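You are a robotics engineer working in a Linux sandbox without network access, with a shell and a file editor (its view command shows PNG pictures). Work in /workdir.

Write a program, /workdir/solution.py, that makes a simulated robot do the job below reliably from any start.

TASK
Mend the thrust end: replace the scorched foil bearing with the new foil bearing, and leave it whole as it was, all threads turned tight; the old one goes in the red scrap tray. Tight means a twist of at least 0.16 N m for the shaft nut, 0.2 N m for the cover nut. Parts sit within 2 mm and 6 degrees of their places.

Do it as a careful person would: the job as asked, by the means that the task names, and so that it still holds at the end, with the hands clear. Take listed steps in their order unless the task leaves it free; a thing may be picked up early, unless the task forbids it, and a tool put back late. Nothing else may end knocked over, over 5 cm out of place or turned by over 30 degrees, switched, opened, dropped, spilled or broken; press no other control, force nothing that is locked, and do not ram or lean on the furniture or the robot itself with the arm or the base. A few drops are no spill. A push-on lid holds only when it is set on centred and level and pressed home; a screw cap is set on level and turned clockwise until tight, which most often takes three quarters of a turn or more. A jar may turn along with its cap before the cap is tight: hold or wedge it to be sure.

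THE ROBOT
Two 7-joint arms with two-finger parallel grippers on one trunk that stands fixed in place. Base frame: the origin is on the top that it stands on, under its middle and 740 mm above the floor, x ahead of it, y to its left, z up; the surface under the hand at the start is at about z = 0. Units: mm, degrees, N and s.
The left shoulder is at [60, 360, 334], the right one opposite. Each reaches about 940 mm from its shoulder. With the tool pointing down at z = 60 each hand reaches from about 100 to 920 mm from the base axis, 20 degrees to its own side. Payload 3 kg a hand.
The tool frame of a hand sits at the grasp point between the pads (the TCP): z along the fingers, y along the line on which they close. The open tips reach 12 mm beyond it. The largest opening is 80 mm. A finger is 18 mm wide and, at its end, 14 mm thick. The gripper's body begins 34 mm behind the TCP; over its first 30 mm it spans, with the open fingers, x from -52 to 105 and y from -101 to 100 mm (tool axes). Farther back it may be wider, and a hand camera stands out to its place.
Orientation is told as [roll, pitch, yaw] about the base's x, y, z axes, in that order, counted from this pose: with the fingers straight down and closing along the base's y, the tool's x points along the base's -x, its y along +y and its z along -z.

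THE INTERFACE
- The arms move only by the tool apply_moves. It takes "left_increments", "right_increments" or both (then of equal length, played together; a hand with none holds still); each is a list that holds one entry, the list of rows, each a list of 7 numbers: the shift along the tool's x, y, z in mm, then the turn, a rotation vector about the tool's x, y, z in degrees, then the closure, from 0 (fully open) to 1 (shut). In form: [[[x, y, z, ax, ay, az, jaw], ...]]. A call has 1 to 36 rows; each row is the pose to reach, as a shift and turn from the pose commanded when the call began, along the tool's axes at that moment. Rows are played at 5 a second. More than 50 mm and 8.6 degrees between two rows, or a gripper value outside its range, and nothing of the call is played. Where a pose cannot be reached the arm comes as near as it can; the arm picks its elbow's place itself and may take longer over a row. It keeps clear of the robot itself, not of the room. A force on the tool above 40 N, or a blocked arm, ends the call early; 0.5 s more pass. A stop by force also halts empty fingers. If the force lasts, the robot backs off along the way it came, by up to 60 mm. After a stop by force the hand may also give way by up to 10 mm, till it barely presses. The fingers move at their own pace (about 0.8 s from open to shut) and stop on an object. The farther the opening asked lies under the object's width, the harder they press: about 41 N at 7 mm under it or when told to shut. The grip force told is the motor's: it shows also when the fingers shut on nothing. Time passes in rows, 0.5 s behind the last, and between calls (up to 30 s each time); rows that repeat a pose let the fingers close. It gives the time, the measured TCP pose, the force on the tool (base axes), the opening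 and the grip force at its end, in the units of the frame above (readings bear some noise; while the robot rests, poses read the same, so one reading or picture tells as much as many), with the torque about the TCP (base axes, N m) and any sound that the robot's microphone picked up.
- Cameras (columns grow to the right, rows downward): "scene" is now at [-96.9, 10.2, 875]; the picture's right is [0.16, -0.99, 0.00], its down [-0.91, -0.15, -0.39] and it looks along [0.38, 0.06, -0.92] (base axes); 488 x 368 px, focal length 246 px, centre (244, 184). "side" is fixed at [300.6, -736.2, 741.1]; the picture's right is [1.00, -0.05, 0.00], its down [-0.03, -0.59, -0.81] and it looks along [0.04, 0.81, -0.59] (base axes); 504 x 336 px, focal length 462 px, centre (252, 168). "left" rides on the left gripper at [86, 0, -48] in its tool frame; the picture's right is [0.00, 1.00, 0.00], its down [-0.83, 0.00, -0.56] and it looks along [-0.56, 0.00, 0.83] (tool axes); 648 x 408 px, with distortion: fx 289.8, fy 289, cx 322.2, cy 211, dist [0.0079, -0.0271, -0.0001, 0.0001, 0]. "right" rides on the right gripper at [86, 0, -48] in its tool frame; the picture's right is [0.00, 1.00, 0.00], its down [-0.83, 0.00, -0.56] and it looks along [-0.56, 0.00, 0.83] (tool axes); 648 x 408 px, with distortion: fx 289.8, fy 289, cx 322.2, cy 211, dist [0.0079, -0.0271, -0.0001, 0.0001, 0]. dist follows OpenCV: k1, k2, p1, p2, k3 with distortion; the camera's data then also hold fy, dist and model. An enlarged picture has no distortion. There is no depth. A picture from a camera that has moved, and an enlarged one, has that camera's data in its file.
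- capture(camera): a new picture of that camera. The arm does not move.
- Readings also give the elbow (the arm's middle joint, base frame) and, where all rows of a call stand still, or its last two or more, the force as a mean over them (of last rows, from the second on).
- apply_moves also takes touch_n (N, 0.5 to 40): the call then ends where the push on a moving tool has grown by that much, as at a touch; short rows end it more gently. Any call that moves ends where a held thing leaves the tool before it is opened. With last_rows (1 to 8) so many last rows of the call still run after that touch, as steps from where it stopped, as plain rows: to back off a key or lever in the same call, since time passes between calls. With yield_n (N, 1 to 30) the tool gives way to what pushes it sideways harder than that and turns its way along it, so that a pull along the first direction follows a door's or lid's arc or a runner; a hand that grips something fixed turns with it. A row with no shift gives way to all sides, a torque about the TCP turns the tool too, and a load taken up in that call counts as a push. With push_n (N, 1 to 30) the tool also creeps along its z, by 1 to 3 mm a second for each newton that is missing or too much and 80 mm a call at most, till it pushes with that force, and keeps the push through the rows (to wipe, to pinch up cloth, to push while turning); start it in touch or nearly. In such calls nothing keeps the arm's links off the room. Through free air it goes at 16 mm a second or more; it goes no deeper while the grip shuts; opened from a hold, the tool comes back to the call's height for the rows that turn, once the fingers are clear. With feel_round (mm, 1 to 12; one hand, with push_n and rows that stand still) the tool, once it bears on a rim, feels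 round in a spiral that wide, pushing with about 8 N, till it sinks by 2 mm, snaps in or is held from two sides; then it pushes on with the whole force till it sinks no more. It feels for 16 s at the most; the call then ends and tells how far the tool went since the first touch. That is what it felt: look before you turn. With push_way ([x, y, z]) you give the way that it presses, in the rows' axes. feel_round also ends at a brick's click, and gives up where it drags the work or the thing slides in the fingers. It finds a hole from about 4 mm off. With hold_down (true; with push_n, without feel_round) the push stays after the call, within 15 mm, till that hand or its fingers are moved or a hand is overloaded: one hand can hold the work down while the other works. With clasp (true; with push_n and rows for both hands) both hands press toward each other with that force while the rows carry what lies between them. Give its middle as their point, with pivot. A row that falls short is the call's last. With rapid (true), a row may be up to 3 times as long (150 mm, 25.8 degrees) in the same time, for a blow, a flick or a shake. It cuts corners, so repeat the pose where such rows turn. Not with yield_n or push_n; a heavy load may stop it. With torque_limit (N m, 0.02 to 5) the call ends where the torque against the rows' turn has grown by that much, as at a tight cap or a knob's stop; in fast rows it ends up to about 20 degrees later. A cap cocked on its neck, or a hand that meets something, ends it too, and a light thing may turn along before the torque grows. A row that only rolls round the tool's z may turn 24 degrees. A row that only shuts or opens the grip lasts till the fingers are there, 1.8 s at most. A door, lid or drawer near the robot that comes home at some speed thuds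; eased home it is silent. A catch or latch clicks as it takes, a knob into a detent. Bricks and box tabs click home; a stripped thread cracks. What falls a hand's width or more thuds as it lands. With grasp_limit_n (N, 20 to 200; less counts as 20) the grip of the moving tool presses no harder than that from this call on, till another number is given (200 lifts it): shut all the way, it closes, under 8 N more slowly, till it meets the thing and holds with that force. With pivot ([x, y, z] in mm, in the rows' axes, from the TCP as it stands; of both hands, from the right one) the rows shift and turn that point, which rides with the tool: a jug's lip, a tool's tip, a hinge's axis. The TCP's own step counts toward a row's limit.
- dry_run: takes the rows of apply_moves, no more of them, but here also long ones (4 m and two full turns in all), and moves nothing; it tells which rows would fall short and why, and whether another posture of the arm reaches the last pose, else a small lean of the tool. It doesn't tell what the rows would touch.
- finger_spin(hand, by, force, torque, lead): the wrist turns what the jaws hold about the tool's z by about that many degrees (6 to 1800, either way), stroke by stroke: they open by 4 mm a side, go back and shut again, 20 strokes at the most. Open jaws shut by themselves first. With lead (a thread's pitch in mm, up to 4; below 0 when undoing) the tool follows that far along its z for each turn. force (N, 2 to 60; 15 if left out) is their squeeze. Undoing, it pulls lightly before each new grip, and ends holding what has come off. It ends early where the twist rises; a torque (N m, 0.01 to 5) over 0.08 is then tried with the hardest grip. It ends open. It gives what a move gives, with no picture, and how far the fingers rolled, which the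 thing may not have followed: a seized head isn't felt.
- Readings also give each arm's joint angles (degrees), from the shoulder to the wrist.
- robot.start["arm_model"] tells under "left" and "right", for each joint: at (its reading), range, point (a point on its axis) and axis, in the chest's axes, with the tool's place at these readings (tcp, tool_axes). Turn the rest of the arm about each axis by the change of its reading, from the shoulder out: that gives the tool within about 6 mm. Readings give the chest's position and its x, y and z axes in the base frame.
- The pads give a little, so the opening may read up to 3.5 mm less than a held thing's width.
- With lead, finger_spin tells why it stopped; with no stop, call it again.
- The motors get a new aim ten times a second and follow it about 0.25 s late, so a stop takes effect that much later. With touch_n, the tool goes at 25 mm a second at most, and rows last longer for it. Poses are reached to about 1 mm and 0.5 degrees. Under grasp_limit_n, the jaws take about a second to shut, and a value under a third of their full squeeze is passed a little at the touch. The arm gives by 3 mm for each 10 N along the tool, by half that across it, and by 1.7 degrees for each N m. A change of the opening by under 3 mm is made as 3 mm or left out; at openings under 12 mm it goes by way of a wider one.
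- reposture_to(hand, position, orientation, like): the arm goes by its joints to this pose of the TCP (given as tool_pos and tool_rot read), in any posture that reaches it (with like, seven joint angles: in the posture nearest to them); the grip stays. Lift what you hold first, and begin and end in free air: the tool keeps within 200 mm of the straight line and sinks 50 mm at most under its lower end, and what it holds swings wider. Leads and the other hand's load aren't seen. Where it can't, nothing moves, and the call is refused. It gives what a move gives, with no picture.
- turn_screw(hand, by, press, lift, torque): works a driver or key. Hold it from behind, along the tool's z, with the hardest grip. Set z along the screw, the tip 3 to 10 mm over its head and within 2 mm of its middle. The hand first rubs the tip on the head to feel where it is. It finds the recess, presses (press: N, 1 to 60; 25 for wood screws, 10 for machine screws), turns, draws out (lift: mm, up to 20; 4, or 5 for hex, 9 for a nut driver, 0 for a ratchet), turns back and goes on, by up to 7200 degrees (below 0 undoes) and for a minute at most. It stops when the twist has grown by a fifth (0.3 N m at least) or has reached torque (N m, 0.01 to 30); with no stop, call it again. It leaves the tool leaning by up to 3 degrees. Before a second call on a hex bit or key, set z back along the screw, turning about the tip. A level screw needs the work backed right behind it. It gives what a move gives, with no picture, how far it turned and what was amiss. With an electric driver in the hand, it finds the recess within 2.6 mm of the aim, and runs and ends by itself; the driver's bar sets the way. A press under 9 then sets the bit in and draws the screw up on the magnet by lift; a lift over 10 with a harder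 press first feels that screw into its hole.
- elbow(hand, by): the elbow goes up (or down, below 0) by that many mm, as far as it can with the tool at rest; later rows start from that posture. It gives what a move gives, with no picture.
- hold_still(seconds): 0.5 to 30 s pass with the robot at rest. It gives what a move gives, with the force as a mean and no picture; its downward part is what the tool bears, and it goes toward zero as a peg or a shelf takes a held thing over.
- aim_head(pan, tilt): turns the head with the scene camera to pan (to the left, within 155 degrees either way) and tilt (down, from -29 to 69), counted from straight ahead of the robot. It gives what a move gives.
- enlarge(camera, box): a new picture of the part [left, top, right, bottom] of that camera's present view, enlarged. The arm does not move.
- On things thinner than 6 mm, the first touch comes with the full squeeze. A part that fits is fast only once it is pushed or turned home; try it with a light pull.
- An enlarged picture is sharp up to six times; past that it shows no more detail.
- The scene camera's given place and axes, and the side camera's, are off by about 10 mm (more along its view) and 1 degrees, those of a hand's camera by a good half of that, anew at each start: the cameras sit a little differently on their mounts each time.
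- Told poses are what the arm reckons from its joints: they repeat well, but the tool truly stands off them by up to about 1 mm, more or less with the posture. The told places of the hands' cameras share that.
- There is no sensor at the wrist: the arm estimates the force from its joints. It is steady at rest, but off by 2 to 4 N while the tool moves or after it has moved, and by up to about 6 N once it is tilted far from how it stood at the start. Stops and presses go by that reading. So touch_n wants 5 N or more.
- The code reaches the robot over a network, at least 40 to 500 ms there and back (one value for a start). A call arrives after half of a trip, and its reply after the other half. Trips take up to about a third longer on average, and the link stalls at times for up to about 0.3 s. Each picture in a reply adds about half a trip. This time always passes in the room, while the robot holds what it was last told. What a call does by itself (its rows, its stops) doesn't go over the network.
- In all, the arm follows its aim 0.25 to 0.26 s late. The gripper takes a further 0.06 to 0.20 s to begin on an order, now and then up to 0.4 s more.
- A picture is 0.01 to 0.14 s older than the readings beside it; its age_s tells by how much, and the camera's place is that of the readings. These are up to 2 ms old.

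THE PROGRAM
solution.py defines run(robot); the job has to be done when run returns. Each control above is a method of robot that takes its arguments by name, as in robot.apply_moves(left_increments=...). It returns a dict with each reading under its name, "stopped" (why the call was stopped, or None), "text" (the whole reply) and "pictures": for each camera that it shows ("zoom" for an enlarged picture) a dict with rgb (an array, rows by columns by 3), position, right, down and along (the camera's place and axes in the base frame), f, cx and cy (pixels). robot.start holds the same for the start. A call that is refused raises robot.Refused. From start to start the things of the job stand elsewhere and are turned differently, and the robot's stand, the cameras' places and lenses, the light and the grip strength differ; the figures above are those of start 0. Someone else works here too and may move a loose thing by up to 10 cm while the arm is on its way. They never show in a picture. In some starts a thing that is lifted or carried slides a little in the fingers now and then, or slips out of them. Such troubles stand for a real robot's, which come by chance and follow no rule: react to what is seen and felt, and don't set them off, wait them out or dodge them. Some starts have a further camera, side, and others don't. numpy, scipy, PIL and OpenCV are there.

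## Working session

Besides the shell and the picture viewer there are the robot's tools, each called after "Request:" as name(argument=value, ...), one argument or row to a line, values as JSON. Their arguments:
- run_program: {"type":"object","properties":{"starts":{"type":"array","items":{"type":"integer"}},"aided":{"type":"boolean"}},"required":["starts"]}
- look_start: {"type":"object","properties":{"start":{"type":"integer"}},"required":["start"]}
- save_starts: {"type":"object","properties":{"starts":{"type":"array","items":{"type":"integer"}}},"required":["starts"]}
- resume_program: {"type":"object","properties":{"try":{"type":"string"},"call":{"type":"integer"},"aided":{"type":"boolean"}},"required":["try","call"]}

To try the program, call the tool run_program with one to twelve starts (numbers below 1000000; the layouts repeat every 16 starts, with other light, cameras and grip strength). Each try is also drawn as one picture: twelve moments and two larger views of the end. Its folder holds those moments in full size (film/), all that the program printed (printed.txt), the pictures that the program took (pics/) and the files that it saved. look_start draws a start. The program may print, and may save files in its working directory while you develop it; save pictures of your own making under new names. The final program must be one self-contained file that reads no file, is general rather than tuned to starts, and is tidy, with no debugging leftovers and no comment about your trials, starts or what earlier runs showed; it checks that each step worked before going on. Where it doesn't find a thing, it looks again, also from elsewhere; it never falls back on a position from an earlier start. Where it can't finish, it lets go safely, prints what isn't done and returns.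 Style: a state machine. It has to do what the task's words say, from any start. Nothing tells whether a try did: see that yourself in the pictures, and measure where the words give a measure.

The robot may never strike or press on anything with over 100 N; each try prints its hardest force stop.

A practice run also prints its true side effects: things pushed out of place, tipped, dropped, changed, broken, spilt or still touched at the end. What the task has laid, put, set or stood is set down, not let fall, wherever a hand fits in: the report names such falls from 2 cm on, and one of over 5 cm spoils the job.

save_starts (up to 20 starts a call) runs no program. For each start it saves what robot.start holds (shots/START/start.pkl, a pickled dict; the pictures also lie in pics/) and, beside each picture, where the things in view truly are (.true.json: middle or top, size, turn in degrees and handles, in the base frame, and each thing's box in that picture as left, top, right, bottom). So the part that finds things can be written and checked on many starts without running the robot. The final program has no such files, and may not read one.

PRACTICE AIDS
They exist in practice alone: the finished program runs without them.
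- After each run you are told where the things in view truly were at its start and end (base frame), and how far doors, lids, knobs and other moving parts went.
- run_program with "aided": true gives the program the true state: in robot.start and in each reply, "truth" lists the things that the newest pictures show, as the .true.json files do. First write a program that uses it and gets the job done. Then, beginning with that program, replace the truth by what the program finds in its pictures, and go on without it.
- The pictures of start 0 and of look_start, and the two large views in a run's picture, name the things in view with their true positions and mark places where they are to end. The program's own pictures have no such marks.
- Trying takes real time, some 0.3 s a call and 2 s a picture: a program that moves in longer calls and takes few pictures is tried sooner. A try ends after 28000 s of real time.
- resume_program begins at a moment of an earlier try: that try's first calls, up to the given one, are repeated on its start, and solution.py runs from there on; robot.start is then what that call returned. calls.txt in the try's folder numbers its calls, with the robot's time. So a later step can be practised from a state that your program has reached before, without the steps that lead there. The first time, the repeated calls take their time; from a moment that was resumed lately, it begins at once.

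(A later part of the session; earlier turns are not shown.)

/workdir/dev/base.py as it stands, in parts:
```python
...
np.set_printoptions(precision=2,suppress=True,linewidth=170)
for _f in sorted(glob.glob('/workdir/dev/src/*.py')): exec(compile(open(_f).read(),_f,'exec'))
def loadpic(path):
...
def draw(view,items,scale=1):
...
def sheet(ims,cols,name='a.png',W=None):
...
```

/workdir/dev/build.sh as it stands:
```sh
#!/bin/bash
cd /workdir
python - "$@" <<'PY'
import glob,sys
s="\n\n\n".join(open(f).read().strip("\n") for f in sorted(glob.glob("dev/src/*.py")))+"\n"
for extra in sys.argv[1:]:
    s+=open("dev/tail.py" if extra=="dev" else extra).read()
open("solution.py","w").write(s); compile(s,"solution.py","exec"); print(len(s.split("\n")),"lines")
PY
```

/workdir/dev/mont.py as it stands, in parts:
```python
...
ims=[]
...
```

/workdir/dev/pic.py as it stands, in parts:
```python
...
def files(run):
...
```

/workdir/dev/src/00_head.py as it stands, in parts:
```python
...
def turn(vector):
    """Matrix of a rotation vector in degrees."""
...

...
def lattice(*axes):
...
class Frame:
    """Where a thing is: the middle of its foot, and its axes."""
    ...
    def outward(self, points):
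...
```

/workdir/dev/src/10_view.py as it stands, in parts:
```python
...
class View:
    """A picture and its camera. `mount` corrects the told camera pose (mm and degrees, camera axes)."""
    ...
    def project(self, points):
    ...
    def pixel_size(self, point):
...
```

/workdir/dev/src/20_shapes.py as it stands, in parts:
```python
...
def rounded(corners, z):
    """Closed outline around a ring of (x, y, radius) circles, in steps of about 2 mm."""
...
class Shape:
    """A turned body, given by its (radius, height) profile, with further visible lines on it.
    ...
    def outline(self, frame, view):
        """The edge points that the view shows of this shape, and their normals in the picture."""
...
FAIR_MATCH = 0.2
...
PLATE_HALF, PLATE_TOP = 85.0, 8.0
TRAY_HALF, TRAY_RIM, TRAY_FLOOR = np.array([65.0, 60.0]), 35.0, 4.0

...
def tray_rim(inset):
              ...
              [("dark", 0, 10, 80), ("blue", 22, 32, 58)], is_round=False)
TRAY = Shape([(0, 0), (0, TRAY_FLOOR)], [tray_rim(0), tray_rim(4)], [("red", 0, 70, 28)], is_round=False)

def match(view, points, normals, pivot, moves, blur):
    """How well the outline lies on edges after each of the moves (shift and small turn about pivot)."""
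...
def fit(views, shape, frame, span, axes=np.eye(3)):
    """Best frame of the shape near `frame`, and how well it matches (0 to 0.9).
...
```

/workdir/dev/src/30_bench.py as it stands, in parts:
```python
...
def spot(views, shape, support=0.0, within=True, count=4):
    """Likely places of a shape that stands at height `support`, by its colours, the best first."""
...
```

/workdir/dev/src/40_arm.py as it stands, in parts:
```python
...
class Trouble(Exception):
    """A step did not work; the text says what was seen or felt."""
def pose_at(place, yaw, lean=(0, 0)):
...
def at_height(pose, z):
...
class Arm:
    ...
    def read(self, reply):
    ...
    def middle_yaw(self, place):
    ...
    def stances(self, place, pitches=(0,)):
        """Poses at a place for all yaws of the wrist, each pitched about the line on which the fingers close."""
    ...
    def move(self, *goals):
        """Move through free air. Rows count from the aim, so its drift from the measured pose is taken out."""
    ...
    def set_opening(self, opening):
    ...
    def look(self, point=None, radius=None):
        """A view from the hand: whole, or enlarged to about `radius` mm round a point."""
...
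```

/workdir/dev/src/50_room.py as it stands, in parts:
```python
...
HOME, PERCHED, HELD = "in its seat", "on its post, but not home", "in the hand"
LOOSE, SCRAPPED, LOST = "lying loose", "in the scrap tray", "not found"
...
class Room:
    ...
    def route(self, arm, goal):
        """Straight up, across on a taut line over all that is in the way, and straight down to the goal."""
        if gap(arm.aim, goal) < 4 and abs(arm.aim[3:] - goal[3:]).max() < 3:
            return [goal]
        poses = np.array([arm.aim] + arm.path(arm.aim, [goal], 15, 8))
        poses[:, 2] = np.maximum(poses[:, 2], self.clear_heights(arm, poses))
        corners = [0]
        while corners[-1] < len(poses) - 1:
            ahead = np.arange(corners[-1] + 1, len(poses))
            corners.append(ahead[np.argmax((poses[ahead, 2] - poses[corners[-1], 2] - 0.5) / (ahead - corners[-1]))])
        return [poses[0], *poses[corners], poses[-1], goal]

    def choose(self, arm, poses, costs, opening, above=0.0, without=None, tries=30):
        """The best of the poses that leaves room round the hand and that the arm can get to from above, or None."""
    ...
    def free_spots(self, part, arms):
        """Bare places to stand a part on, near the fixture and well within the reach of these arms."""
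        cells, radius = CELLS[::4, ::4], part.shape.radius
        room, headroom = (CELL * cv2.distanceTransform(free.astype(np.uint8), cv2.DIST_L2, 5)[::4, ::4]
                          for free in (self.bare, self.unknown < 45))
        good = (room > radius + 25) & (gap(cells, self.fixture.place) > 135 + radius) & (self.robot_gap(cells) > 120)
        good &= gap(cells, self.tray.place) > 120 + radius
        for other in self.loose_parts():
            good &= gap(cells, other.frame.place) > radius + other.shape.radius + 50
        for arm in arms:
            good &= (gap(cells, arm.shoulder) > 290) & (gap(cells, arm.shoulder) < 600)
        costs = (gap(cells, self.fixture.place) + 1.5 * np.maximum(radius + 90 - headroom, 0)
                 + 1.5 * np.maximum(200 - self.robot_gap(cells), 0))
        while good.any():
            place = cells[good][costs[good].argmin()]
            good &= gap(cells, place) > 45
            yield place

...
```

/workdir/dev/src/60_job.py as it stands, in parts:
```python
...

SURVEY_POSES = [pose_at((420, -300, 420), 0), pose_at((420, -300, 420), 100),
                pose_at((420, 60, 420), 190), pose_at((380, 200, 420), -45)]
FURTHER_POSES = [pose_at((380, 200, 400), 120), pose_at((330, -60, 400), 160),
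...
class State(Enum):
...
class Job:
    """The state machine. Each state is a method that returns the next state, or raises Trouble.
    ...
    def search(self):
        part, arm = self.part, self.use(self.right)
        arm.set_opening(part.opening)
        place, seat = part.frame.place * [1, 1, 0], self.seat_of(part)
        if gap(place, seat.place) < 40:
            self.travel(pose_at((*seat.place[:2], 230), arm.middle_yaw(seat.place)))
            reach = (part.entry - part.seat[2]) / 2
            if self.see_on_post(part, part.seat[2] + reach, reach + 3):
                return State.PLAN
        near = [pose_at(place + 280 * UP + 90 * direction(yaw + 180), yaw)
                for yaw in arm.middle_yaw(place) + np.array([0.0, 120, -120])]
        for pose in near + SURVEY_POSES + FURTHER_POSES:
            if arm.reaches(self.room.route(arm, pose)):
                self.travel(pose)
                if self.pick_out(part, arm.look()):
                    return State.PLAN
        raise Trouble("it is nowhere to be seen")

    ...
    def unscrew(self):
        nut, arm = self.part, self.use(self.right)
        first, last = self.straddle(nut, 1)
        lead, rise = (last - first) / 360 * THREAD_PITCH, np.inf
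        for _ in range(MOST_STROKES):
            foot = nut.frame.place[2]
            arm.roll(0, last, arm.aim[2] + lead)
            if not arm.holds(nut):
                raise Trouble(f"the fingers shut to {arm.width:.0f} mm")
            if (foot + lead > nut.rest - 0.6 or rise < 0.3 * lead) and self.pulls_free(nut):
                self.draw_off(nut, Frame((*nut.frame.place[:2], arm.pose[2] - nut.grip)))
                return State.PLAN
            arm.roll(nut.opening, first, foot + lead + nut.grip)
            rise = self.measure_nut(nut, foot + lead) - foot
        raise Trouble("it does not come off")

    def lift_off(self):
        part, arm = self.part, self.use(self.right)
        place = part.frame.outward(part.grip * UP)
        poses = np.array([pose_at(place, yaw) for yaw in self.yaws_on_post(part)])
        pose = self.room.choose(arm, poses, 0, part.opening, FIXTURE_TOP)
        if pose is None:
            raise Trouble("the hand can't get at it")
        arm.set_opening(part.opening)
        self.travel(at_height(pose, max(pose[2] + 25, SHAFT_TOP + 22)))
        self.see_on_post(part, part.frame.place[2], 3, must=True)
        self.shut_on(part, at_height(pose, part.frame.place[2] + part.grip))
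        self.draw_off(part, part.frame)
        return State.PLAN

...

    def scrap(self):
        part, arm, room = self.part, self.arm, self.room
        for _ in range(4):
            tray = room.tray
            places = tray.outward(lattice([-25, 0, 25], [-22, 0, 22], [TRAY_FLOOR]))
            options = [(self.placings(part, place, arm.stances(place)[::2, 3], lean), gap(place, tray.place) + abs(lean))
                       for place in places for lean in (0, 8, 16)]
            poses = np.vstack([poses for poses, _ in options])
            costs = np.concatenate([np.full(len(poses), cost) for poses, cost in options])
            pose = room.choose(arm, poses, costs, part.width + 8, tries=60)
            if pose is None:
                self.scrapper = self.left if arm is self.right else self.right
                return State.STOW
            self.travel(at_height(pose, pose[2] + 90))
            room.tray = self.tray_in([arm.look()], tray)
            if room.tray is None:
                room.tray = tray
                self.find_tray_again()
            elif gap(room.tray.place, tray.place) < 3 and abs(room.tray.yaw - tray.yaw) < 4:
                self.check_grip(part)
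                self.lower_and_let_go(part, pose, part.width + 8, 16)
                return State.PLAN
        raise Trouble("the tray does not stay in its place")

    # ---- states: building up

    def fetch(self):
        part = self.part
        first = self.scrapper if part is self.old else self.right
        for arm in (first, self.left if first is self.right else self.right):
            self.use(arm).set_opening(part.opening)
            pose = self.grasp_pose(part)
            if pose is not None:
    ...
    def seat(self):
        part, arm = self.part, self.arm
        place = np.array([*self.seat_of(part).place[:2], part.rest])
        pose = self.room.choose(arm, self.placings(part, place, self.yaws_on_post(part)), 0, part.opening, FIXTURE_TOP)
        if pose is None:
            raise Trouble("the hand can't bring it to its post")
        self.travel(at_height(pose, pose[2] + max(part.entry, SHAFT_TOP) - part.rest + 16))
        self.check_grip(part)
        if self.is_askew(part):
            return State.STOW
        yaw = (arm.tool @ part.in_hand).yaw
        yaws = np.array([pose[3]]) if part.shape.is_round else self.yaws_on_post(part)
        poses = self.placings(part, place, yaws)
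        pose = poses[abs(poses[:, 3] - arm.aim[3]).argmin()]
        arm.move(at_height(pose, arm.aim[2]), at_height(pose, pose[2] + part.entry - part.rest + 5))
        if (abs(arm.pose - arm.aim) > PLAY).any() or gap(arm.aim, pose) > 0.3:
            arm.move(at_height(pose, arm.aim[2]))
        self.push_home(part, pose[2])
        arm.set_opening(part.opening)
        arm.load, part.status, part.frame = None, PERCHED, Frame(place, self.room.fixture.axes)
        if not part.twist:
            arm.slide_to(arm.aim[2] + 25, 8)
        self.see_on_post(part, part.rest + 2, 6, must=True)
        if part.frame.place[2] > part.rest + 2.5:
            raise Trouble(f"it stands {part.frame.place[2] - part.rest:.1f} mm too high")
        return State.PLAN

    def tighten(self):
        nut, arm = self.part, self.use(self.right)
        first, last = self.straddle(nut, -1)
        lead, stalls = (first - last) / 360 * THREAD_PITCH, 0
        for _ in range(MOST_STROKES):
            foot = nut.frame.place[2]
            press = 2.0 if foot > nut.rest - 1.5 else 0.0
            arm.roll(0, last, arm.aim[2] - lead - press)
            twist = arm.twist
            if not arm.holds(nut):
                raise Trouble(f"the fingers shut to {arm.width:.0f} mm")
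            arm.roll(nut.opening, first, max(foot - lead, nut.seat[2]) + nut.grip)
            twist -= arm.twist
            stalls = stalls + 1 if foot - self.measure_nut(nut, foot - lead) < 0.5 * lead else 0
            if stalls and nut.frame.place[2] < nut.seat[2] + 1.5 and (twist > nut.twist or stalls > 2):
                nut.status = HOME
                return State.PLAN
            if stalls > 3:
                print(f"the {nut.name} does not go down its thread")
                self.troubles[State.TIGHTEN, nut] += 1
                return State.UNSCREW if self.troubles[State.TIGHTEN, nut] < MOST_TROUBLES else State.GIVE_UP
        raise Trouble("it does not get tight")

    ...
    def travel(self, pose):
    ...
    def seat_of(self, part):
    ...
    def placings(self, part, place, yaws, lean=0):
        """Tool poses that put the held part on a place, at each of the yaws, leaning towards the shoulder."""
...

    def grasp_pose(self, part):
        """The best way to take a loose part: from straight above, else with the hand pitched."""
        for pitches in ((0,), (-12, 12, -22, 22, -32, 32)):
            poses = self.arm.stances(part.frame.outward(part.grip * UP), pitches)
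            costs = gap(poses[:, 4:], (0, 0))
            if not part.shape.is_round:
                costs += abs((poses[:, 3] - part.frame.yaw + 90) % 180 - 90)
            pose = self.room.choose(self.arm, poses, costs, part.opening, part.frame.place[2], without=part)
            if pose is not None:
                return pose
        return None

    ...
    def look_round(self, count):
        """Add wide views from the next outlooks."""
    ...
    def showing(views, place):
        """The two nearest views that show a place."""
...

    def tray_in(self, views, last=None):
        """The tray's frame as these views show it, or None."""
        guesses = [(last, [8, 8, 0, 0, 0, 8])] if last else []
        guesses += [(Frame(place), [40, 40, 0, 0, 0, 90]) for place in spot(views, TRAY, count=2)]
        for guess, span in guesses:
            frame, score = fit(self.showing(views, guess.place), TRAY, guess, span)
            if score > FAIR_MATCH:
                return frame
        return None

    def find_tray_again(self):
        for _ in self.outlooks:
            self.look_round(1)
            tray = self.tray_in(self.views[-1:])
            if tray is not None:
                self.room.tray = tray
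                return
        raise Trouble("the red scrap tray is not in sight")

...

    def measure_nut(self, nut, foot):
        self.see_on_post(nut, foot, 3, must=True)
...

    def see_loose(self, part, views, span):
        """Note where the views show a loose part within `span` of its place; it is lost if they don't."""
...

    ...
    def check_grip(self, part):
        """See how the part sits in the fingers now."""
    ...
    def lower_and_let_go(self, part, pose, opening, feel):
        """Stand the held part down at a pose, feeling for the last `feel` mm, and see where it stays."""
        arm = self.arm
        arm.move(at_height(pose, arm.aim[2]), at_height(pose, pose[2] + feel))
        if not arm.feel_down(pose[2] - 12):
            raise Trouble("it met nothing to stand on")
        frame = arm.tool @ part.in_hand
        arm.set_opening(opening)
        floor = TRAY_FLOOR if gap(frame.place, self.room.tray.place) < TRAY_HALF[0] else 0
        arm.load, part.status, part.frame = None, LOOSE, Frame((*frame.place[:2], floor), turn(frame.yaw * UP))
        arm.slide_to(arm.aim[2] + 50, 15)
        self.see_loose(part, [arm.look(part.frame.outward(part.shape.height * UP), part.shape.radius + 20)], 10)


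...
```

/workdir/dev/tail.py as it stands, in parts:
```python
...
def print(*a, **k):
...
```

View /workdir/pics/a.png

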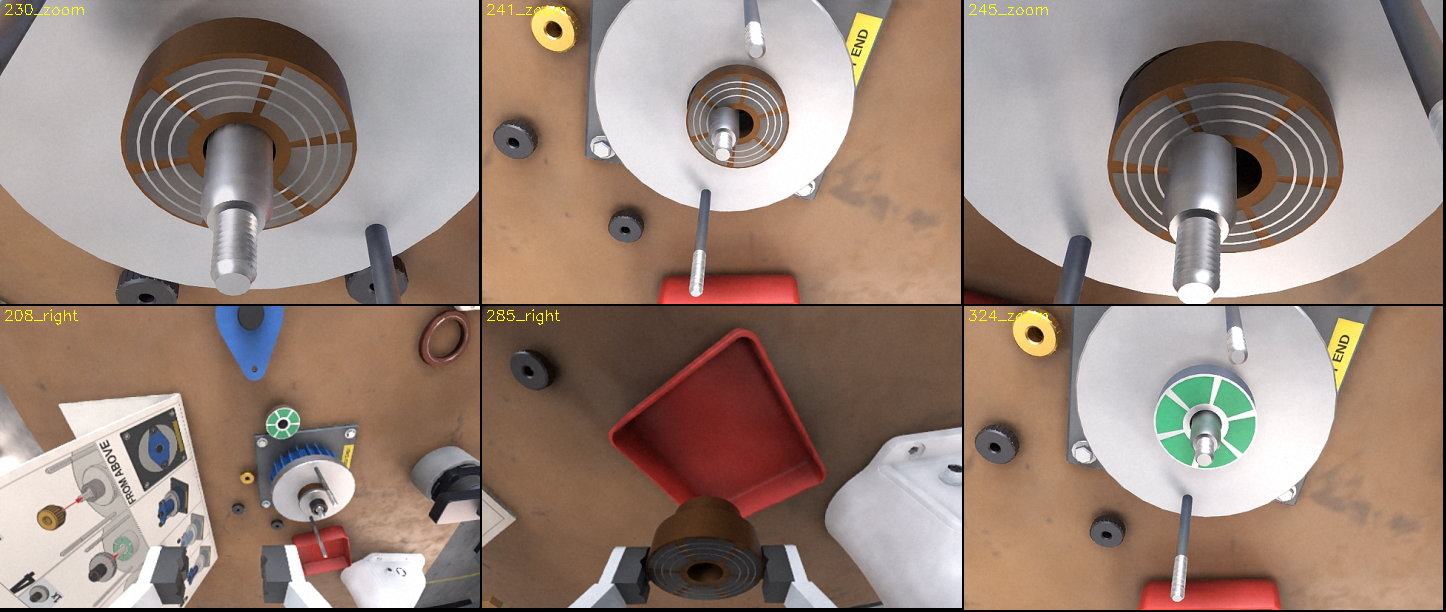

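```bash
cd /workdir/dev; cat > t8.py <<'EOF'
from base import *
from pic import files
m=files('019_start0'); d=pickle.load(open('../runs/019_start0/room.pkl','rb'))
V=[View(loadpic(m[k][:-4]),d['mount']) for k in (10,13,247,250)]
T=Frame([205,213,0],turn(-76*UP))
def mk(hx,hy,z,r): return Shape([(0,0),(0,4)],[rounded([(sx*(hx-r),sy*(hy-r),r) for sx in(-1,1) for sy in(-1,1)],z)],is_round=False)
res=[]
for e in np.arange(-8,10,1.):
  for z in np.arange(20,46,2.):
    S=mk(65+e,60+e,z,10); sc=np.mean([match(v,*S.outline(T,v),T.place,np.zeros((1,6)),1.0)[0] for v in V]); res.append((sc,e,z))
print(sorted(res)[::-1][:6])
ims=[]
for v in V[1:3]:
    im=draw(v,[(TRAY,T)],3); c=(v.project(T.place)*3).astype(int); r=int(110/v.pixel_size(T.place)*3); ims.append(im[max(c[1]-r,0):c[1]+r,max(c[0]-r,0):c[0]+r])
sheet(ims,2,W=700)
EOF
python t8.py
```

```text
[(np.float32(0.4551829), np.float64(-3.0), np.float64(36.0)), (np.float32(0.430243), np.float64(-3.0), np.float64(34.0)), (np.float32(0.42635667), np.float64(-3.0), np.float64(38.0)), (np.float32(0.4139263), np.float64(-2.0), np.float64(34.0)), (np.float32(0.40684897), np.float64(-2.0), np.float64(36.0)), (np.float32(0.398983), np.float64(-4.0), np.float64(36.0))]
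```

View /workdir/pics/a.png

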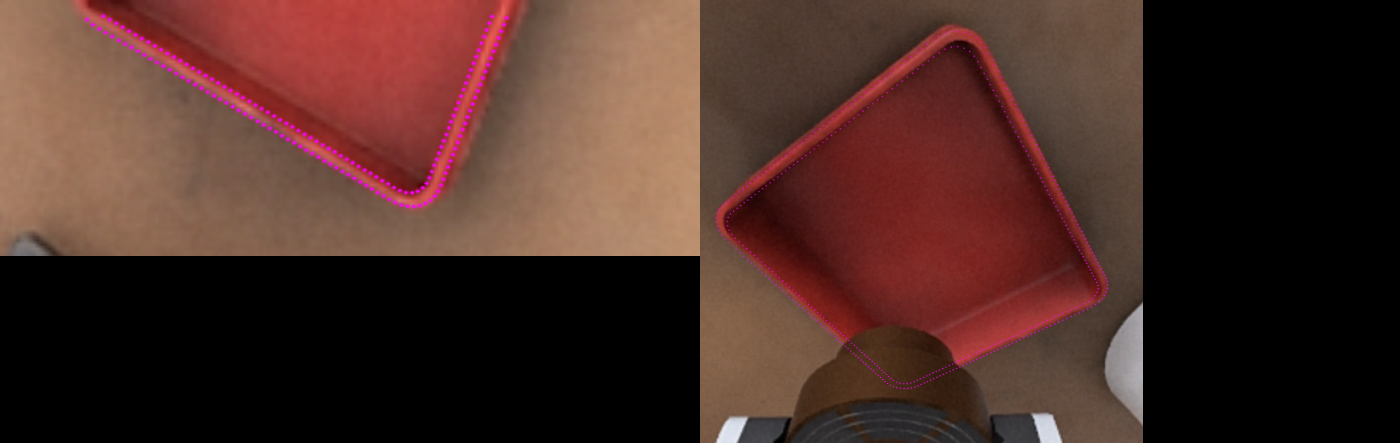

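```bash
cd /workdir/dev; python - <<'EOF'
s=open('src/20_shapes.py').read()
s=s.replace("np.array([65.0, 60.0]), 35.0, 4.0","np.array([66.5, 61.5]), 36.0, 4.0").replace("tray_rim(4)]","tray_rim(4.5)]")
open('src/20_shapes.py','w').write(s)
s=open('src/60_job.py').read()
a=s.index("    def tray_in("); b=s.index("    def find_tray_again")
s=s[:a]+'''    def tray_in(self, views, last=None):
        """The tray's frame as these views show it, or None."""
        if last is not None:
            frame, score = fit(views, TRAY, last, [6, 6, 0, 0, 0, 6])
            if score > 1.3 * FAIR_MATCH:
                return frame
        for place in spot(views, TRAY, count=2):
            near = self.showing(views, place)
            rough, _ = fit(near, TRAY, Frame(place), [40, 40, 0, 0, 0, 45])
            guesses = (rough @ Frame((0, 0, 0), turn(yaw * UP)) for yaw in (0, 90))
            frame, score = max((fit(near, TRAY, guess, [12, 12, 0, 0, 0, 6]) for guess in guesses), key=lambda f: f[1])
            if score > FAIR_MATCH:
                return frame
        return None

'''+s[b:]
open('src/60_job.py','w').write(s)
EOF
cat > t9.py <<'EOF'
from base import *
cal=pickle.load(open('cal1.pkl','rb'))
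for f in sorted(glob.glob('../runs/018_start*/log.pkl')):
    L=pickle.load(open(f,'rb')); T={t['name']:t for e in L for t in e['truth']}; t=T['thrust scrap']
    V=[View(e['pic'],cal[f][0]) for e in L[:3]]
    fr=Job.tray_in(Job,V); sc=fit(Job.showing(V,fr.place),TRAY,fr,[1,1,0,0,0,1])[1]
    lf=T['leaflet']
    print(f[8:19],t['size'],t['top'][:2],(fr.place-t['top'])[:2],round((fr.yaw-t['yaw']+90)%180-90,1),round(sc,2),'leaf',lf['centre'][:2],lf['yaw'])
EOF
python t9.py
```

```text
018_start18 [124.0, 114.0] [250.0, 290.0] [ 8.17 -0.83] 0.3 0.4 leaf [549.0, -28.0] -94.0
018_start20 [124.0, 114.0] [325.0, 202.0] [9.71 0.01] 88.9 0.37 leaf [541.0, 5.0] -86.0
018_start21 [124.0, 114.0] [300.0, 340.0] [ 1.19 -2.46] 0.3 0.54 leaf [520.0, -72.0] -96.0
018_start22 [124.0, 114.0] [250.0, 290.0] [-0.88 -3.59] 1.0 0.44 leaf [484.0, -114.0] -102.0
018_start23 [124.0, 114.0] [250.0, 290.0] [ 2.38 -0.97] -0.1 0.5 leaf [494.0, -35.0] -102.0
018_start27 [124.0, 114.0] [300.0, 440.0] [-1.02 -1.71] 0.8 0.46 leaf [585.0, 173.0] -100.0
018_start28 [124.0, 114.0] [171.0, 156.0] [ 3.66 -1.14] -0.2 0.43 leaf [527.0, -144.0] -99.0
018_start29 [124.0, 114.0] [133.0, 194.0] [ 1.51 -2.81] -0.7 0.42 leaf [568.0, -164.0] -80.0
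018_start30 [124.0, 114.0] [254.0, 215.0] [4.04 2.01] -1.5 0.38 leaf [569.0, -44.0] -80.0
018_start31 [124.0, 114.0] [300.0, 340.0] [ 1.44 -0.77] -0.2 0.43 leaf [604.0, -29.0] -96.0
```

```bash
cd /workdir/dev; cat > ed.py <<'EOF'
def sub(f,old,new,count=1):
    p='/workdir/dev/src/'+f; s=open(p).read(); assert s.count(old)>=1,(f,old); assert count!=1 or s.count(old)==1,('ambiguous',old); open(p,'w').write(s.replace(old,new))
def between(f,a,b,new):
    p='/workdir/dev/src/'+f; s=open(p).read(); i=s.index(a); j=s.index(b,i+1); open(p,'w').write(s[:i]+new+s[j:])
J='60_job.py';R='50_room.py';A='40_arm.py';S='20_shapes.py';B='30_bench.py';V='10_view.py'
EOF
python - <<'EOF'
from ed import *
sub(J,'''pose_at((420, -300, 420), 100),
                pose_at((420, 60, 420), 190),''','''pose_at((420, -300, 420), 100), pose_at((560, -40, 400), 180),
                pose_at((420, 60, 420), 190),''')
between(J,"    def tray_in(","    def find_tray_again",'''    def tray_in(self, views):
        """The tray's frame as these views show it, or None."""
        for place in spot(views, TRAY, count=2):
            near = self.showing(views, place)
            rough, _ = fit(near, TRAY, Frame(place), [40, 40, 0, 0, 0, 45])
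            guesses = (rough @ Frame((0, 0, 0), turn(yaw * UP)) for yaw in (0, 90))
            frame, score = max((fit(near, TRAY, guess, [12, 12, 0, 0, 0, 6]) for guess in guesses), key=lambda f: f[1])
            if score > FAIR_MATCH:
                return frame
        return None

''')
between(J,"    def find_tray_again","    def measure_nut",'''    def find_tray(self):
        """Look for the tray from here, then from the outlooks."""
        view = self.arm.look()
        for _ in self.outlooks:
            tray = self.tray_in([view])
            if tray is not None:
                return tray
            self.look_round(1)
            view = self.views[-1]
        raise Trouble("the red scrap tray is not in sight")

    def find_on_post(self, part):
        """Look from two sides for a lost part anywhere on its post. True if it is there."""
        arm, seat, views = self.arm, self.seat_of(part), []
        reach = (part.entry - part.seat[2]) / 2 + 2
        guess = seat @ Frame((reach - 2) * UP)
        for aside in (-70, 70):
            self.travel(pose_at((*seat.place[:2], 205), arm.middle_yaw(seat.place) + aside))
            views.append(arm.look(guess.outward(part.shape.height * UP), part.shape.radius + reach))
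        frame, score = fit(views, part.shape, guess, [8, 8, reach, 0, 0, 0])
        if score > 1.3 * FAIR_MATCH:
            self.note_on_post(part, frame if gap(frame.place, seat.place) > 2 else seat, frame.place[2])
        return score > 1.3 * FAIR_MATCH

    def see_on_post(self, part, foot, reach):
        """Measure and return the height of a part's foot on its post, which is within `reach` of `foot`."""
        guess = Frame((*part.frame.place[:2], foot), part.frame.axes)
        view = self.arm.look(guess.outward(part.shape.height * UP), part.shape.radius + reach + 4)
        frame, score = fit([view], part.shape, guess, [0, 1.2, reach, 0, 0, 0], self.arm.tool.axes)
        if score < FAIR_MATCH:
            raise Trouble("it is not seen on its post")
        self.note_on_post(part, guess, frame.place[2])
        return frame.place[2]

    def note_on_post(self, part, frame, foot):
        part.frame = Frame((*frame.place[:2], foot), frame.axes)
        seated = np.linalg.norm(part.frame.place - self.seat_of(part).place) < 1.7
        part.status = HOME if seated and not part.twist else PERCHED

''')
between(J,"    def measure_nut","    def see_loose","")
sub(J,"self.measure_nut(nut, foot + lead)","self.see_on_post(nut, foot + lead, 3)")
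sub(J,"self.measure_nut(nut, foot - lead)","self.see_on_post(nut, foot - lead, 3)")
sub(J,", must=True","",0)
between(J,"        place, seat = part.frame.place * [1, 1, 0]","        near = [pose_at",'''        place = part.frame.place * [1, 1, 0]
        if gap(place, self.seat_of(part).place) < 40 and self.find_on_post(part):
            return State.PLAN
''')
between(J,"    def scrap(self)","    # ---- states: building up",'''    def scrap(self):
        part, room = self.part, self.room
        pose = self.tray_pose(part)
        if pose is not None:
            self.travel(at_height(pose, pose[2] + 100))
            room.tray = self.find_tray()
            if gap(room.tray.place, self.arm.aim) > 45 or self.arm.aim[2] > pose[2] + 110:
                return State.SCRAP
            self.check_grip(part)
            pose = self.tray_pose(part)
        if pose is None:
            self.scrapper = self.left if self.arm is self.right else self.right
            return State.STOW
        self.lower_and_let_go(part, pose, part.width + 8, 14)
        return State.PLAN

''')
sub(J,'''    def grasp_pose(self''','''    def tray_pose(self, part):
        """The best way to stand the held part in the tray: upright in its middle, else aside or leaning."""
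        tray, poses, costs = self.room.tray, [], []
        for place in tray.outward(lattice([-25, 0, 25], [-22, 0, 22], [TRAY_FLOOR])):
            for lean in (0, 8, 16):
                poses.append(self.placings(part, place, self.arm.stances(place)[::2, 3], lean))
                costs.append(np.full(len(poses[-1]), gap(place, tray.place) + lean))
        return self.room.choose(self.arm, np.vstack(poses), np.concatenate(costs), part.width + 8, tries=60)

    def grasp_pose(self''')
sub(J,'''        yaw = (arm.tool @ part.in_hand).yaw
''','')
sub(J,'''        arm.set_opening(part.opening)
        arm.load, part.status, part.frame = None, PERCHED, Frame(place, self.room.fixture.axes)
''','''        arm.load, part.status, part.frame = None, PERCHED, Frame(place, self.room.fixture.axes)
        arm.set_opening(part.opening)
''')
sub(J,'''        self.see_on_post(part, part.rest + 2, 6)
        if part.frame.place[2] > part.rest + 2.5:
''','''        if self.see_on_post(part, part.rest + 2, 6) > part.rest + 2.5:
''')
sub(J,'''        arm.set_opening(opening)
        floor = TRAY_FLOOR if gap(frame.place, self.room.tray.place) < TRAY_HALF[0] else 0
        arm.load, part.status, part.frame = None, LOOSE, Frame((*frame.place[:2], floor), turn(frame.yaw * UP))
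''','''        floor = TRAY_FLOOR if gap(frame.place, self.room.tray.place) < TRAY_HALF[0] else 0
        arm.load, part.status, part.frame = None, LOOSE, Frame((*frame.place[:2], floor), turn(frame.yaw * UP))
        arm.set_opening(opening)
''')
sub(J,'''        arm.move(at_height(pose, arm.aim[2]), at_height(pose, pose[2] + feel))
''','''        self.travel(at_height(pose, pose[2] + feel))
''')
sub(R,'''            return [goal]
''','''            return [at_height(goal, max(goal[2], arm.aim[2])), goal]
''')
sub(R,"1.5 * np.maximum(radius + 90 - headroom, 0)","1.5 * np.maximum(radius + 140 - headroom, 0)")
EOF
./build.sh dev
cat > sumup.py <<'EOF'
import sys,glob,re
for d in sorted(glob.glob(f'/workdir/runs/{sys.argv[1]}_start*'),key=lambda x:int(x.split('start')[1])):
    L=open(d+'/log.txt').read().split('\n'); n=0; out=[]
    for i,l in enumerate(L):
        m=re.match(r'(\d+) ',l)
        if m: n=int(m[1])
        if l.startswith('!!') and 'replaced' not in l:
            t=re.sub(r'the (right|left) arm stopped short: stopped in row \d+ \(\w+ hand\): ','',l[3:]); t=re.sub(r'; the commanded.*|\(the readings.*','',t)
            tr=next((x for x in L[i:i+14] if 'truth' in x),'') if 'left the tool' in t else ''
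            out.append(f'[{n}] {t[:110]} {tr.strip()[6:]}')
        if 'heard' in l and 'left the tool' not in l: out.append(f'[{n}] '+re.search(r"heard[^']*",l)[0])
    print(d.split('/')[-1],'calls',n,*out[:int(sys.argv[2]) if len(sys.argv)>2 else 8],sep='\n   ' if out else ' ')
EOF
```

```text
1447 lines
```

Request:
run_program(
  starts=[1,2,3,4,5,6,7,8],
  aided=true,
)

```text
start 1: the program ran to its end; ended at 590 s after 278 calls; force stops 0; side effects: none; picture: runs/020_start1/film.png
truly, at the start (base frame, mm): new foil bearing middle [155.0, 93.0, 15.0], turned -50.0 degrees; thrust cover middle [310.0, 20.0, 110.0], turned -90.0 degrees; cover nut middle [310.0, 73.0, 135.0], turned -90.0 degrees; cover nut middle [310.0, -33.0, 135.0], turned -90.0 degrees; thrust scrap top [300.0, 340.0, 4.0], turned -90.0 degrees; leaflet middle [616.0, 35.0, 133.0], turned -94.0 degrees; red scrap tray middle [300.0, 340.0, 18.0], turned -90.0 degrees
truly, at the end (base frame, mm): new foil bearing middle [170.0, -89.0, 15.0], turned -21.0 degrees; thrust runner middle [220.0, 171.0, 10.0], turned -62.0 degrees; thrust cover middle [330.0, -250.0, 40.0], turned -83.0 degrees; shaft nut middle [293.0, -108.0, 8.0], turned -178.0 degrees; cover nut middle [311.0, 171.0, 8.0], turned 157.0 degrees; cover nut middle [359.0, -119.0, 8.0], turned 46.0 degrees; scorched foil bearing middle [301.0, 340.0, 19.0], turned -70.0 degrees; thrust scrap top [300.0, 340.0, 4.0], turned -90.0 degrees; size fifty lip seal middle [125.0, -180.0, 5.0], turned -79.0 degrees; size forty-five shim middle [345.0, -440.0, 1.0], turned 81.0 degrees
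stow (shaft nut): the right arm stopped short: stopped in row 24 (right hand): the held thing left the tool; the commanded pose is now the measured one
seat (new bearing): the right arm stopped short: stopped in row 2 (right hand): it sank and bears again, or is held from two sides; the commanded pose is now the measured one
seat (new bearing): the right arm stopped short: stopped in row 2 (right hand): it sank and bears again, or is held from two sides; the commanded pose is now the measured one
seat (new bearing): the right arm stopped short: stopped in row 2 (right hand): it sank and bears again, or is held from two sides; the commanded pose is now the measured one
seat (new bearing): the right arm stopped short: stopped in row 2 (right hand): it sank and bears again, or is held from two sides; the commanded pose is now the measured one
seat (new bearing): the right arm stopped short: stopped in row 2 (right hand): it sank and bears again, or is held from two sides; the commanded pose is now the measured one
Not done: the new bearing is lying loose; the runner is lying loose; the shaft nut is lying loose; the cover is lying loose; the right cover nut is lying loose; the left cover nut is lying loose.
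t 589.5 real 688 calls 278

start 2: the program ran to its end; ended at 645 s after 303 calls; force stops 0; side effects: none; picture: runs/020_start2/film.png
truly, at the start (base frame, mm): new foil bearing middle [117.0, 48.0, 15.0], turned -20.0 degrees; thrust cover middle [260.0, -30.0, 110.0], turned -90.0 degrees; cover nut middle [260.0, 23.0, 135.0], turned -90.0 degrees; cover nut middle [260.0, -83.0, 135.0], turned -90.0 degrees; thrust scrap top [250.0, 290.0, 4.0], turned -90.0 degrees; leaflet middle [549.0, -28.0, 133.0], turned -94.0 degrees
truly, at the end (base frame, mm): new foil bearing middle [139.0, 142.0, 15.0], turned -42.0 degrees; thrust runner middle [380.0, -149.0, 10.0], turned 48.0 degrees; thrust cover middle [349.0, -379.0, 40.0], turned -90.0 degrees; shaft nut middle [230.0, 121.0, 8.0], turned 137.0 degrees; cover nut middle [290.0, -179.0, 8.0], turned 27.0 degrees; cover nut middle [310.0, 110.0, 8.0], turned 151.0 degrees; scorched foil bearing middle [251.0, 292.0, 19.0], turned 8.0 degrees; thrust scrap top [250.0, 290.0, 4.0], turned -90.0 degrees; red scrap tray middle [250.0, 290.0, 18.0], turned -90.0 degrees; leaflet middle [549.0, -28.0, 133.0], turned -94.0 degrees
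the new bearing is not where it was
seat (new bearing): the right arm stopped short: stopped in row 2 (right hand): it sank and bears again, or is held from two sides; the commanded pose is now the measured one
seat (new bearing): the right arm stopped short: stopped in row 2 (right hand): it sank and bears again, or is held from two sides; the commanded pose is now the measured one
recover (new bearing): the right arm stopped short: stopped in row 4 (right hand): the held thing left the tool; the commanded pose is now the measured one
seat (new bearing): the right arm stopped short: stopped in row 2 (right hand): it sank and bears again, or is held from two sides; the commanded pose is now the measured one
seat (new bearing): the right arm stopped short: stopped in row 2 (right hand): it sank and bears again, or is held from two sides; the commanded pose is now the measured one
seat (new bearing): the right arm stopped short: stopped in row 2 (right hand): it sank and bears again, or is held from two sides; the commanded pose is now the measured one
Not done: the new bearing is lying loose; the runner is lying loose; the shaft nut is lying loose; the cover is lying loose; the right cover nut is lying loose; the left cover nut is lying loose.
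t 644.9 real 750 calls 303

start 3: the program ran to its end; ended at 707 s after 291 calls; force stops 0; side effects: none; picture: runs/020_start3/film.png
truly, at the start (base frame, mm): new foil bearing middle [248.0, 129.0, 15.0], turned 146.0 degrees; thrust cover middle [260.0, -30.0, 110.0], turned -90.0 degrees; cover nut middle [260.0, 23.0, 135.0], turned -90.0 degrees; cover nut middle [260.0, -83.0, 135.0], turned -90.0 degrees; thrust scrap top [250.0, 290.0, 4.0], turned -90.0 degrees; leaflet middle [527.0, 80.0, 133.0], turned -105.0 degrees
truly, at the end (base frame, mm): new foil bearing middle [459.0, -279.0, 15.0], turned 138.0 degrees; thrust runner middle [350.0, -341.0, 10.0], turned -87.0 degrees; thrust cover middle [99.0, 150.0, 40.0], turned -89.0 degrees; shaft nut middle [290.0, -180.0, 8.0], turned 12.0 degrees; cover nut middle [369.0, -250.0, 8.0], turned 49.0 degrees; cover nut middle [339.0, 100.0, 8.0], turned 128.0 degrees; scorched foil bearing middle [251.0, 292.0, 19.0], turned -71.0 degrees; thrust scrap top [250.0, 290.0, 4.0], turned -90.0 degrees; size forty-five shim middle [295.0, -490.0, 1.0], turned 81.0 degrees; leaflet middle [534.0, 73.0, 133.0], turned -103.0 degrees; size fifty lip seal middle [75.0, -230.0, 5.0], turned -79.0 degrees
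seat (new bearing): the right arm stopped short: stopped in row 2 (right hand): it sank and bears again, or is held from two sides; the commanded pose is now the measured one
seat (new bearing): the right arm stopped short: stopped in row 2 (right hand): it sank and bears again, or is held from two sides; the commanded pose is now the measured one
seat (new bearing): the right arm stopped short: stopped in row 2 (right hand): it sank and bears again, or is held from two sides; the commanded pose is now the measured one
seat (new bearing): the right arm stopped short: stopped in row 2 (right hand): it sank and bears again, or is held from two sides; the commanded pose is now the measured one
seat (new bearing): the right arm stopped short: stopped in row 2 (right hand): it sank and bears again, or is held from two sides; the commanded pose is now the measured one
Not done: the new bearing is lying loose; the runner is lying loose; the shaft nut is lying loose; the cover is lying loose; the right cover nut is lying loose; the left cover nut is lying loose.
t 706.8 real 783 calls 291

start 4: the program ran to its end; ended at 609 s after 298 calls; force stops 0; side effects: none; picture: runs/020_start4/film.png
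truly, at the start (base frame, mm): new foil bearing middle [150.0, 51.0, 15.0], turned -27.0 degrees; thrust cover middle [310.0, 20.0, 110.0], turned -90.0 degrees; cover nut middle [310.0, 73.0, 135.0], turned -90.0 degrees; cover nut middle [310.0, -33.0, 135.0], turned -90.0 degrees; thrust scrap top [325.0, 202.0, 4.0], turned 55.0 degrees; leaflet middle [541.0, 5.0, 133.0], turned -86.0 degrees; red scrap tray middle [325.0, 202.0, 18.0], turned 55.0 degrees
truly, at the end (base frame, mm): new foil bearing middle [430.0, -370.0, 15.0], turned -18.0 degrees; thrust runner middle [100.0, 150.0, 10.0], turned -90.0 degrees; thrust cover middle [339.0, -260.0, 40.0], turned -86.0 degrees; shaft nut middle [190.0, 130.0, 8.0], turned 82.0 degrees; cover nut middle [340.0, -130.0, 8.0], turned -32.0 degrees; cover nut middle [261.0, -120.0, 8.0], turned -49.0 degrees; scorched foil bearing middle [347.0, 183.0, 19.0], turned 75.0 degrees; thrust scrap top [325.0, 202.0, 4.0], turned 55.0 degrees; size forty-five shim middle [345.0, -440.0, 1.0], turned 81.0 degrees; size fifty lip seal middle [125.0, -180.0, 5.0], turned -79.0 degrees; leaflet middle [541.0, 5.0, 133.0], turned -86.0 degrees
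the new bearing is not where it was
seat (new bearing): the right arm stopped short: stopped in row 2 (right hand): it sank and bears again, or is held from two sides; the commanded pose is now the measured one
seat (new bearing): the right arm stopped short: stopped in row 2 (right hand): it sank and bears again, or is held from two sides; the commanded pose is now the measured one
seat (new bearing): the right arm stopped short: stopped in row 2 (right hand): it sank and bears again, or is held from two sides; the commanded pose is now the measured one
seat (new bearing): the right arm stopped short: stopped in row 2 (right hand): it sank and bears again, or is held from two sides; the commanded pose is now the measured one
seat (new bearing): the right arm stopped short: stopped in row 2 (right hand): it sank and bears again, or is held from two sides; the commanded pose is now the measured one
Not done: the new bearing is lying loose; the runner is lying loose; the shaft nut is lying loose; the cover is lying loose; the right cover nut is lying loose; the left cover nut is lying loose.
t 609.2 real 693 calls 298

start 5: the program ran to its end; ended at 913 s after 438 calls; force stops 0; side effects: none; picture: runs/020_start5/film.png
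truly, at the start (base frame, mm): new foil bearing middle [233.0, 168.0, 15.0], turned -86.0 degrees; thrust cover middle [310.0, 20.0, 110.0], turned -90.0 degrees; cover nut middle [310.0, 73.0, 135.0], turned -90.0 degrees; cover nut middle [310.0, -33.0, 135.0], turned -90.0 degrees; thrust scrap top [300.0, 340.0, 4.0], turned -90.0 degrees; leaflet middle [520.0, -72.0, 133.0], turned -96.0 degrees; red scrap tray middle [300.0, 340.0, 18.0], turned -90.0 degrees
truly, at the end (base frame, mm): new foil bearing middle [310.0, 20.0, 69.0], turned -115.0 degrees; thrust cover middle [310.0, 20.0, 110.0], turned -90.0 degrees; cover nut middle [310.0, 73.0, 136.0], turned -142.0 degrees; cover nut middle [310.0, -33.0, 135.0], turned -143.0 degrees; scorched foil bearing middle [300.0, 341.0, 19.0], turned -94.0 degrees; thrust scrap top [300.0, 340.0, 4.0], turned -90.0 degrees; leaflet middle [524.0, -104.0, 133.0], turned -91.0 degrees; size fifty lip seal middle [125.0, -180.0, 5.0], turned -79.0 degrees; red scrap tray middle [300.0, 340.0, 18.0], turned -90.0 degrees
seat (new bearing): the right arm stopped short: stopped in row 2 (right hand): it sank and bears again, or is held from two sides; the commanded pose is now the measured one
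seat (new bearing): the right arm stopped short: stopped in row 2 (right hand): it sank and bears again, or is held from two sides; the commanded pose is now the measured one
The bearing is replaced and all threads are tight.
t 912.9 real 1001 calls 438

start 6: the program ran to its end; ended at 904 s after 426 calls; force stops 1, the hardest at 51 N; side effects: none; picture: runs/020_start6/film.png
truly, at the start (base frame, mm): new foil bearing middle [120.0, 21.0, 15.0], turned 111.0 degrees; thrust cover middle [260.0, -30.0, 110.0], turned -90.0 degrees; cover nut middle [260.0, 23.0, 135.0], turned -90.0 degrees; cover nut middle [260.0, -83.0, 135.0], turned -90.0 degrees; thrust scrap top [250.0, 290.0, 4.0], turned -90.0 degrees; leaflet middle [484.0, -113.0, 133.0], turned -102.0 degrees; red scrap tray middle [250.0, 290.0, 18.0], turned -90.0 degrees
truly, at the end (base frame, mm): new foil bearing middle [260.0, -29.0, 69.0], turned 85.0 degrees; thrust cover middle [260.0, -31.0, 110.0], turned -17.0 degrees; cover nut middle [260.0, 23.0, 136.0], turned 90.0 degrees; cover nut middle [260.0, -83.0, 136.0], turned 78.0 degrees; scorched foil bearing middle [251.0, 292.0, 19.0], turned 8.0 degrees; thrust scrap top [250.0, 290.0, 4.0], turned -90.0 degrees; leaflet middle [559.0, -136.0, 133.0], turned -117.0 degrees; size fifty lip seal middle [75.0, -230.0, 5.0], turned -79.0 degrees; red scrap tray middle [250.0, 290.0, 18.0], turned -90.0 degrees
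fetch (cover): the right arm stopped short: stopped in row 21 (right hand): the force on the tool passed its limit at 51 N (the readings are from after the stop); the commanded pose is now the measured one
The bearing is replaced and all threads are tight.
t 903.7 real 976 calls 426

start 7: the program ran to its end; ended at 411 s after 214 calls; force stops 6, the hardest at 64 N; side effects: none; picture: runs/020_start7/film.png
truly, at the start (base frame, mm): new foil bearing middle [123.0, 151.0, 15.0], turned 60.0 degrees; thrust cover middle [260.0, -30.0, 110.0], turned -90.0 degrees; cover nut middle [260.0, 23.0, 135.0], turned -90.0 degrees; cover nut middle [260.0, -83.0, 135.0], turned -90.0 degrees; thrust scrap top [250.0, 290.0, 4.0], turned -90.0 degrees; leaflet middle [494.0, -35.0, 133.0], turned -102.0 degrees
truly, at the end (base frame, mm): new foil bearing middle [123.0, 151.0, 15.0], turned 60.0 degrees; thrust runner middle [455.0, -344.0, 28.0], turned -37.0 degrees; thrust cover middle [350.0, -369.0, 40.0], turned -87.0 degrees; shaft nut middle [291.0, -180.0, 8.0], turned -139.0 degrees; cover nut middle [340.0, 100.0, 8.0], turned 45.0 degrees; cover nut middle [261.0, 121.0, 8.0], turned 93.0 degrees; scorched foil bearing middle [260.0, -30.0, 69.0], turned -90.0 degrees; thrust scrap top [250.0, 290.0, 4.0], turned -90.0 degrees; leaflet middle [501.0, -152.0, 133.0], turned -75.0 degrees; size forty-five shim middle [295.0, -490.0, 1.0], turned 81.0 degrees
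stow (runner): the right arm stopped short: stopped in row 16 (right hand): the force on the tool passed its limit at 48 N (the readings are from after the stop); the commanded pose is now the measured one
stow (runner): the right arm stopped short: stopped in row 4 (right hand): the force on the tool passed its limit at 40 N (the readings are from after the stop); the commanded pose is now the measured one
stow (runner): the right arm stopped short: stopped in row 5 (right hand): the force on the tool passed its limit at 48 N (the readings are from after the stop); the commanded pose is now the measured one
stow (runner): the right arm stopped short: stopped in row 5 (right hand): the force on the tool passed its limit at 49 N (the readings are from after the stop); the commanded pose is now the measured one
stow (runner): the right arm stopped short: stopped in row 5 (right hand): the force on the tool passed its limit at 64 N (the readings are from after the stop); the commanded pose is now the measured one
give_up (runner): the right arm stopped short: stopped in row 5 (right hand): the force on the tool passed its limit at 54 N (the readings are from after the stop); the commanded pose is now the measured one
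Not done: the scorched bearing is in its seat; the new bearing is lying loose; the runner is in the hand; the shaft nut is lying loose; the cover is lying loose; the right cover nut is lying loose; the left cover nut is lying loose.
t 410.7 real 455 calls 214

start 8: the program ran to its end; ended at 762 s after 399 calls; force stops 0; side effects: none; picture: runs/020_start8/film.png
truly, at the start (base frame, mm): new foil bearing middle [255.0, -188.0, 15.0], turned 33.0 degrees; thrust cover middle [260.0, -30.0, 110.0], turned -90.0 degrees; cover nut middle [260.0, 23.0, 135.0], turned -90.0 degrees; cover nut middle [260.0, -83.0, 135.0], turned -90.0 degrees; thrust scrap top [250.0, 290.0, 4.0], turned -90.0 degrees; leaflet middle [561.0, -31.0, 133.0], turned -86.0 degrees
truly, at the end (base frame, mm): new foil bearing middle [260.0, -30.0, 69.0], turned 32.0 degrees; thrust cover middle [260.0, -30.0, 110.0], turned 90.0 degrees; cover nut middle [229.0, 117.0, 8.0], turned 90.0 degrees; cover nut middle [310.0, 115.0, 8.0], turned -79.0 degrees; scorched foil bearing middle [251.0, 290.0, 19.0], turned -71.0 degrees; thrust scrap top [250.0, 290.0, 4.0], turned -90.0 degrees; red scrap tray middle [250.0, 290.0, 18.0], turned -90.0 degrees; leaflet middle [561.0, -31.0, 133.0], turned -86.0 degrees; size fifty lip seal middle [75.0, -230.0, 5.0], turned -79.0 degrees
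seat (new bearing): the right arm stopped short: stopped in row 2 (right hand): it sank and bears again, or is held from two sides; the commanded pose is now the measured one
seat (new bearing): the right arm stopped short: stopped in row 2 (right hand): it sank and bears again, or is held from two sides; the commanded pose is now the measured one
seat (new bearing): the right arm stopped short: stopped in row 2 (right hand): it sank and bears again, or is held from two sides; the commanded pose is now the measured one
stow (right cover nut): it is not seen in the fingers
stow (right cover nut): it is not seen in the fingers
stow (right cover nut): it is not seen in the fingers
stow (right cover nut): it is not seen in the fingers
stow (right cover nut): it is not seen in the fingers
give_up (right cover nut): it is not seen in the fingers
Not done: the right cover nut is in the hand; the left cover nut is lying loose.
t 761.6 real 864 calls 399
```

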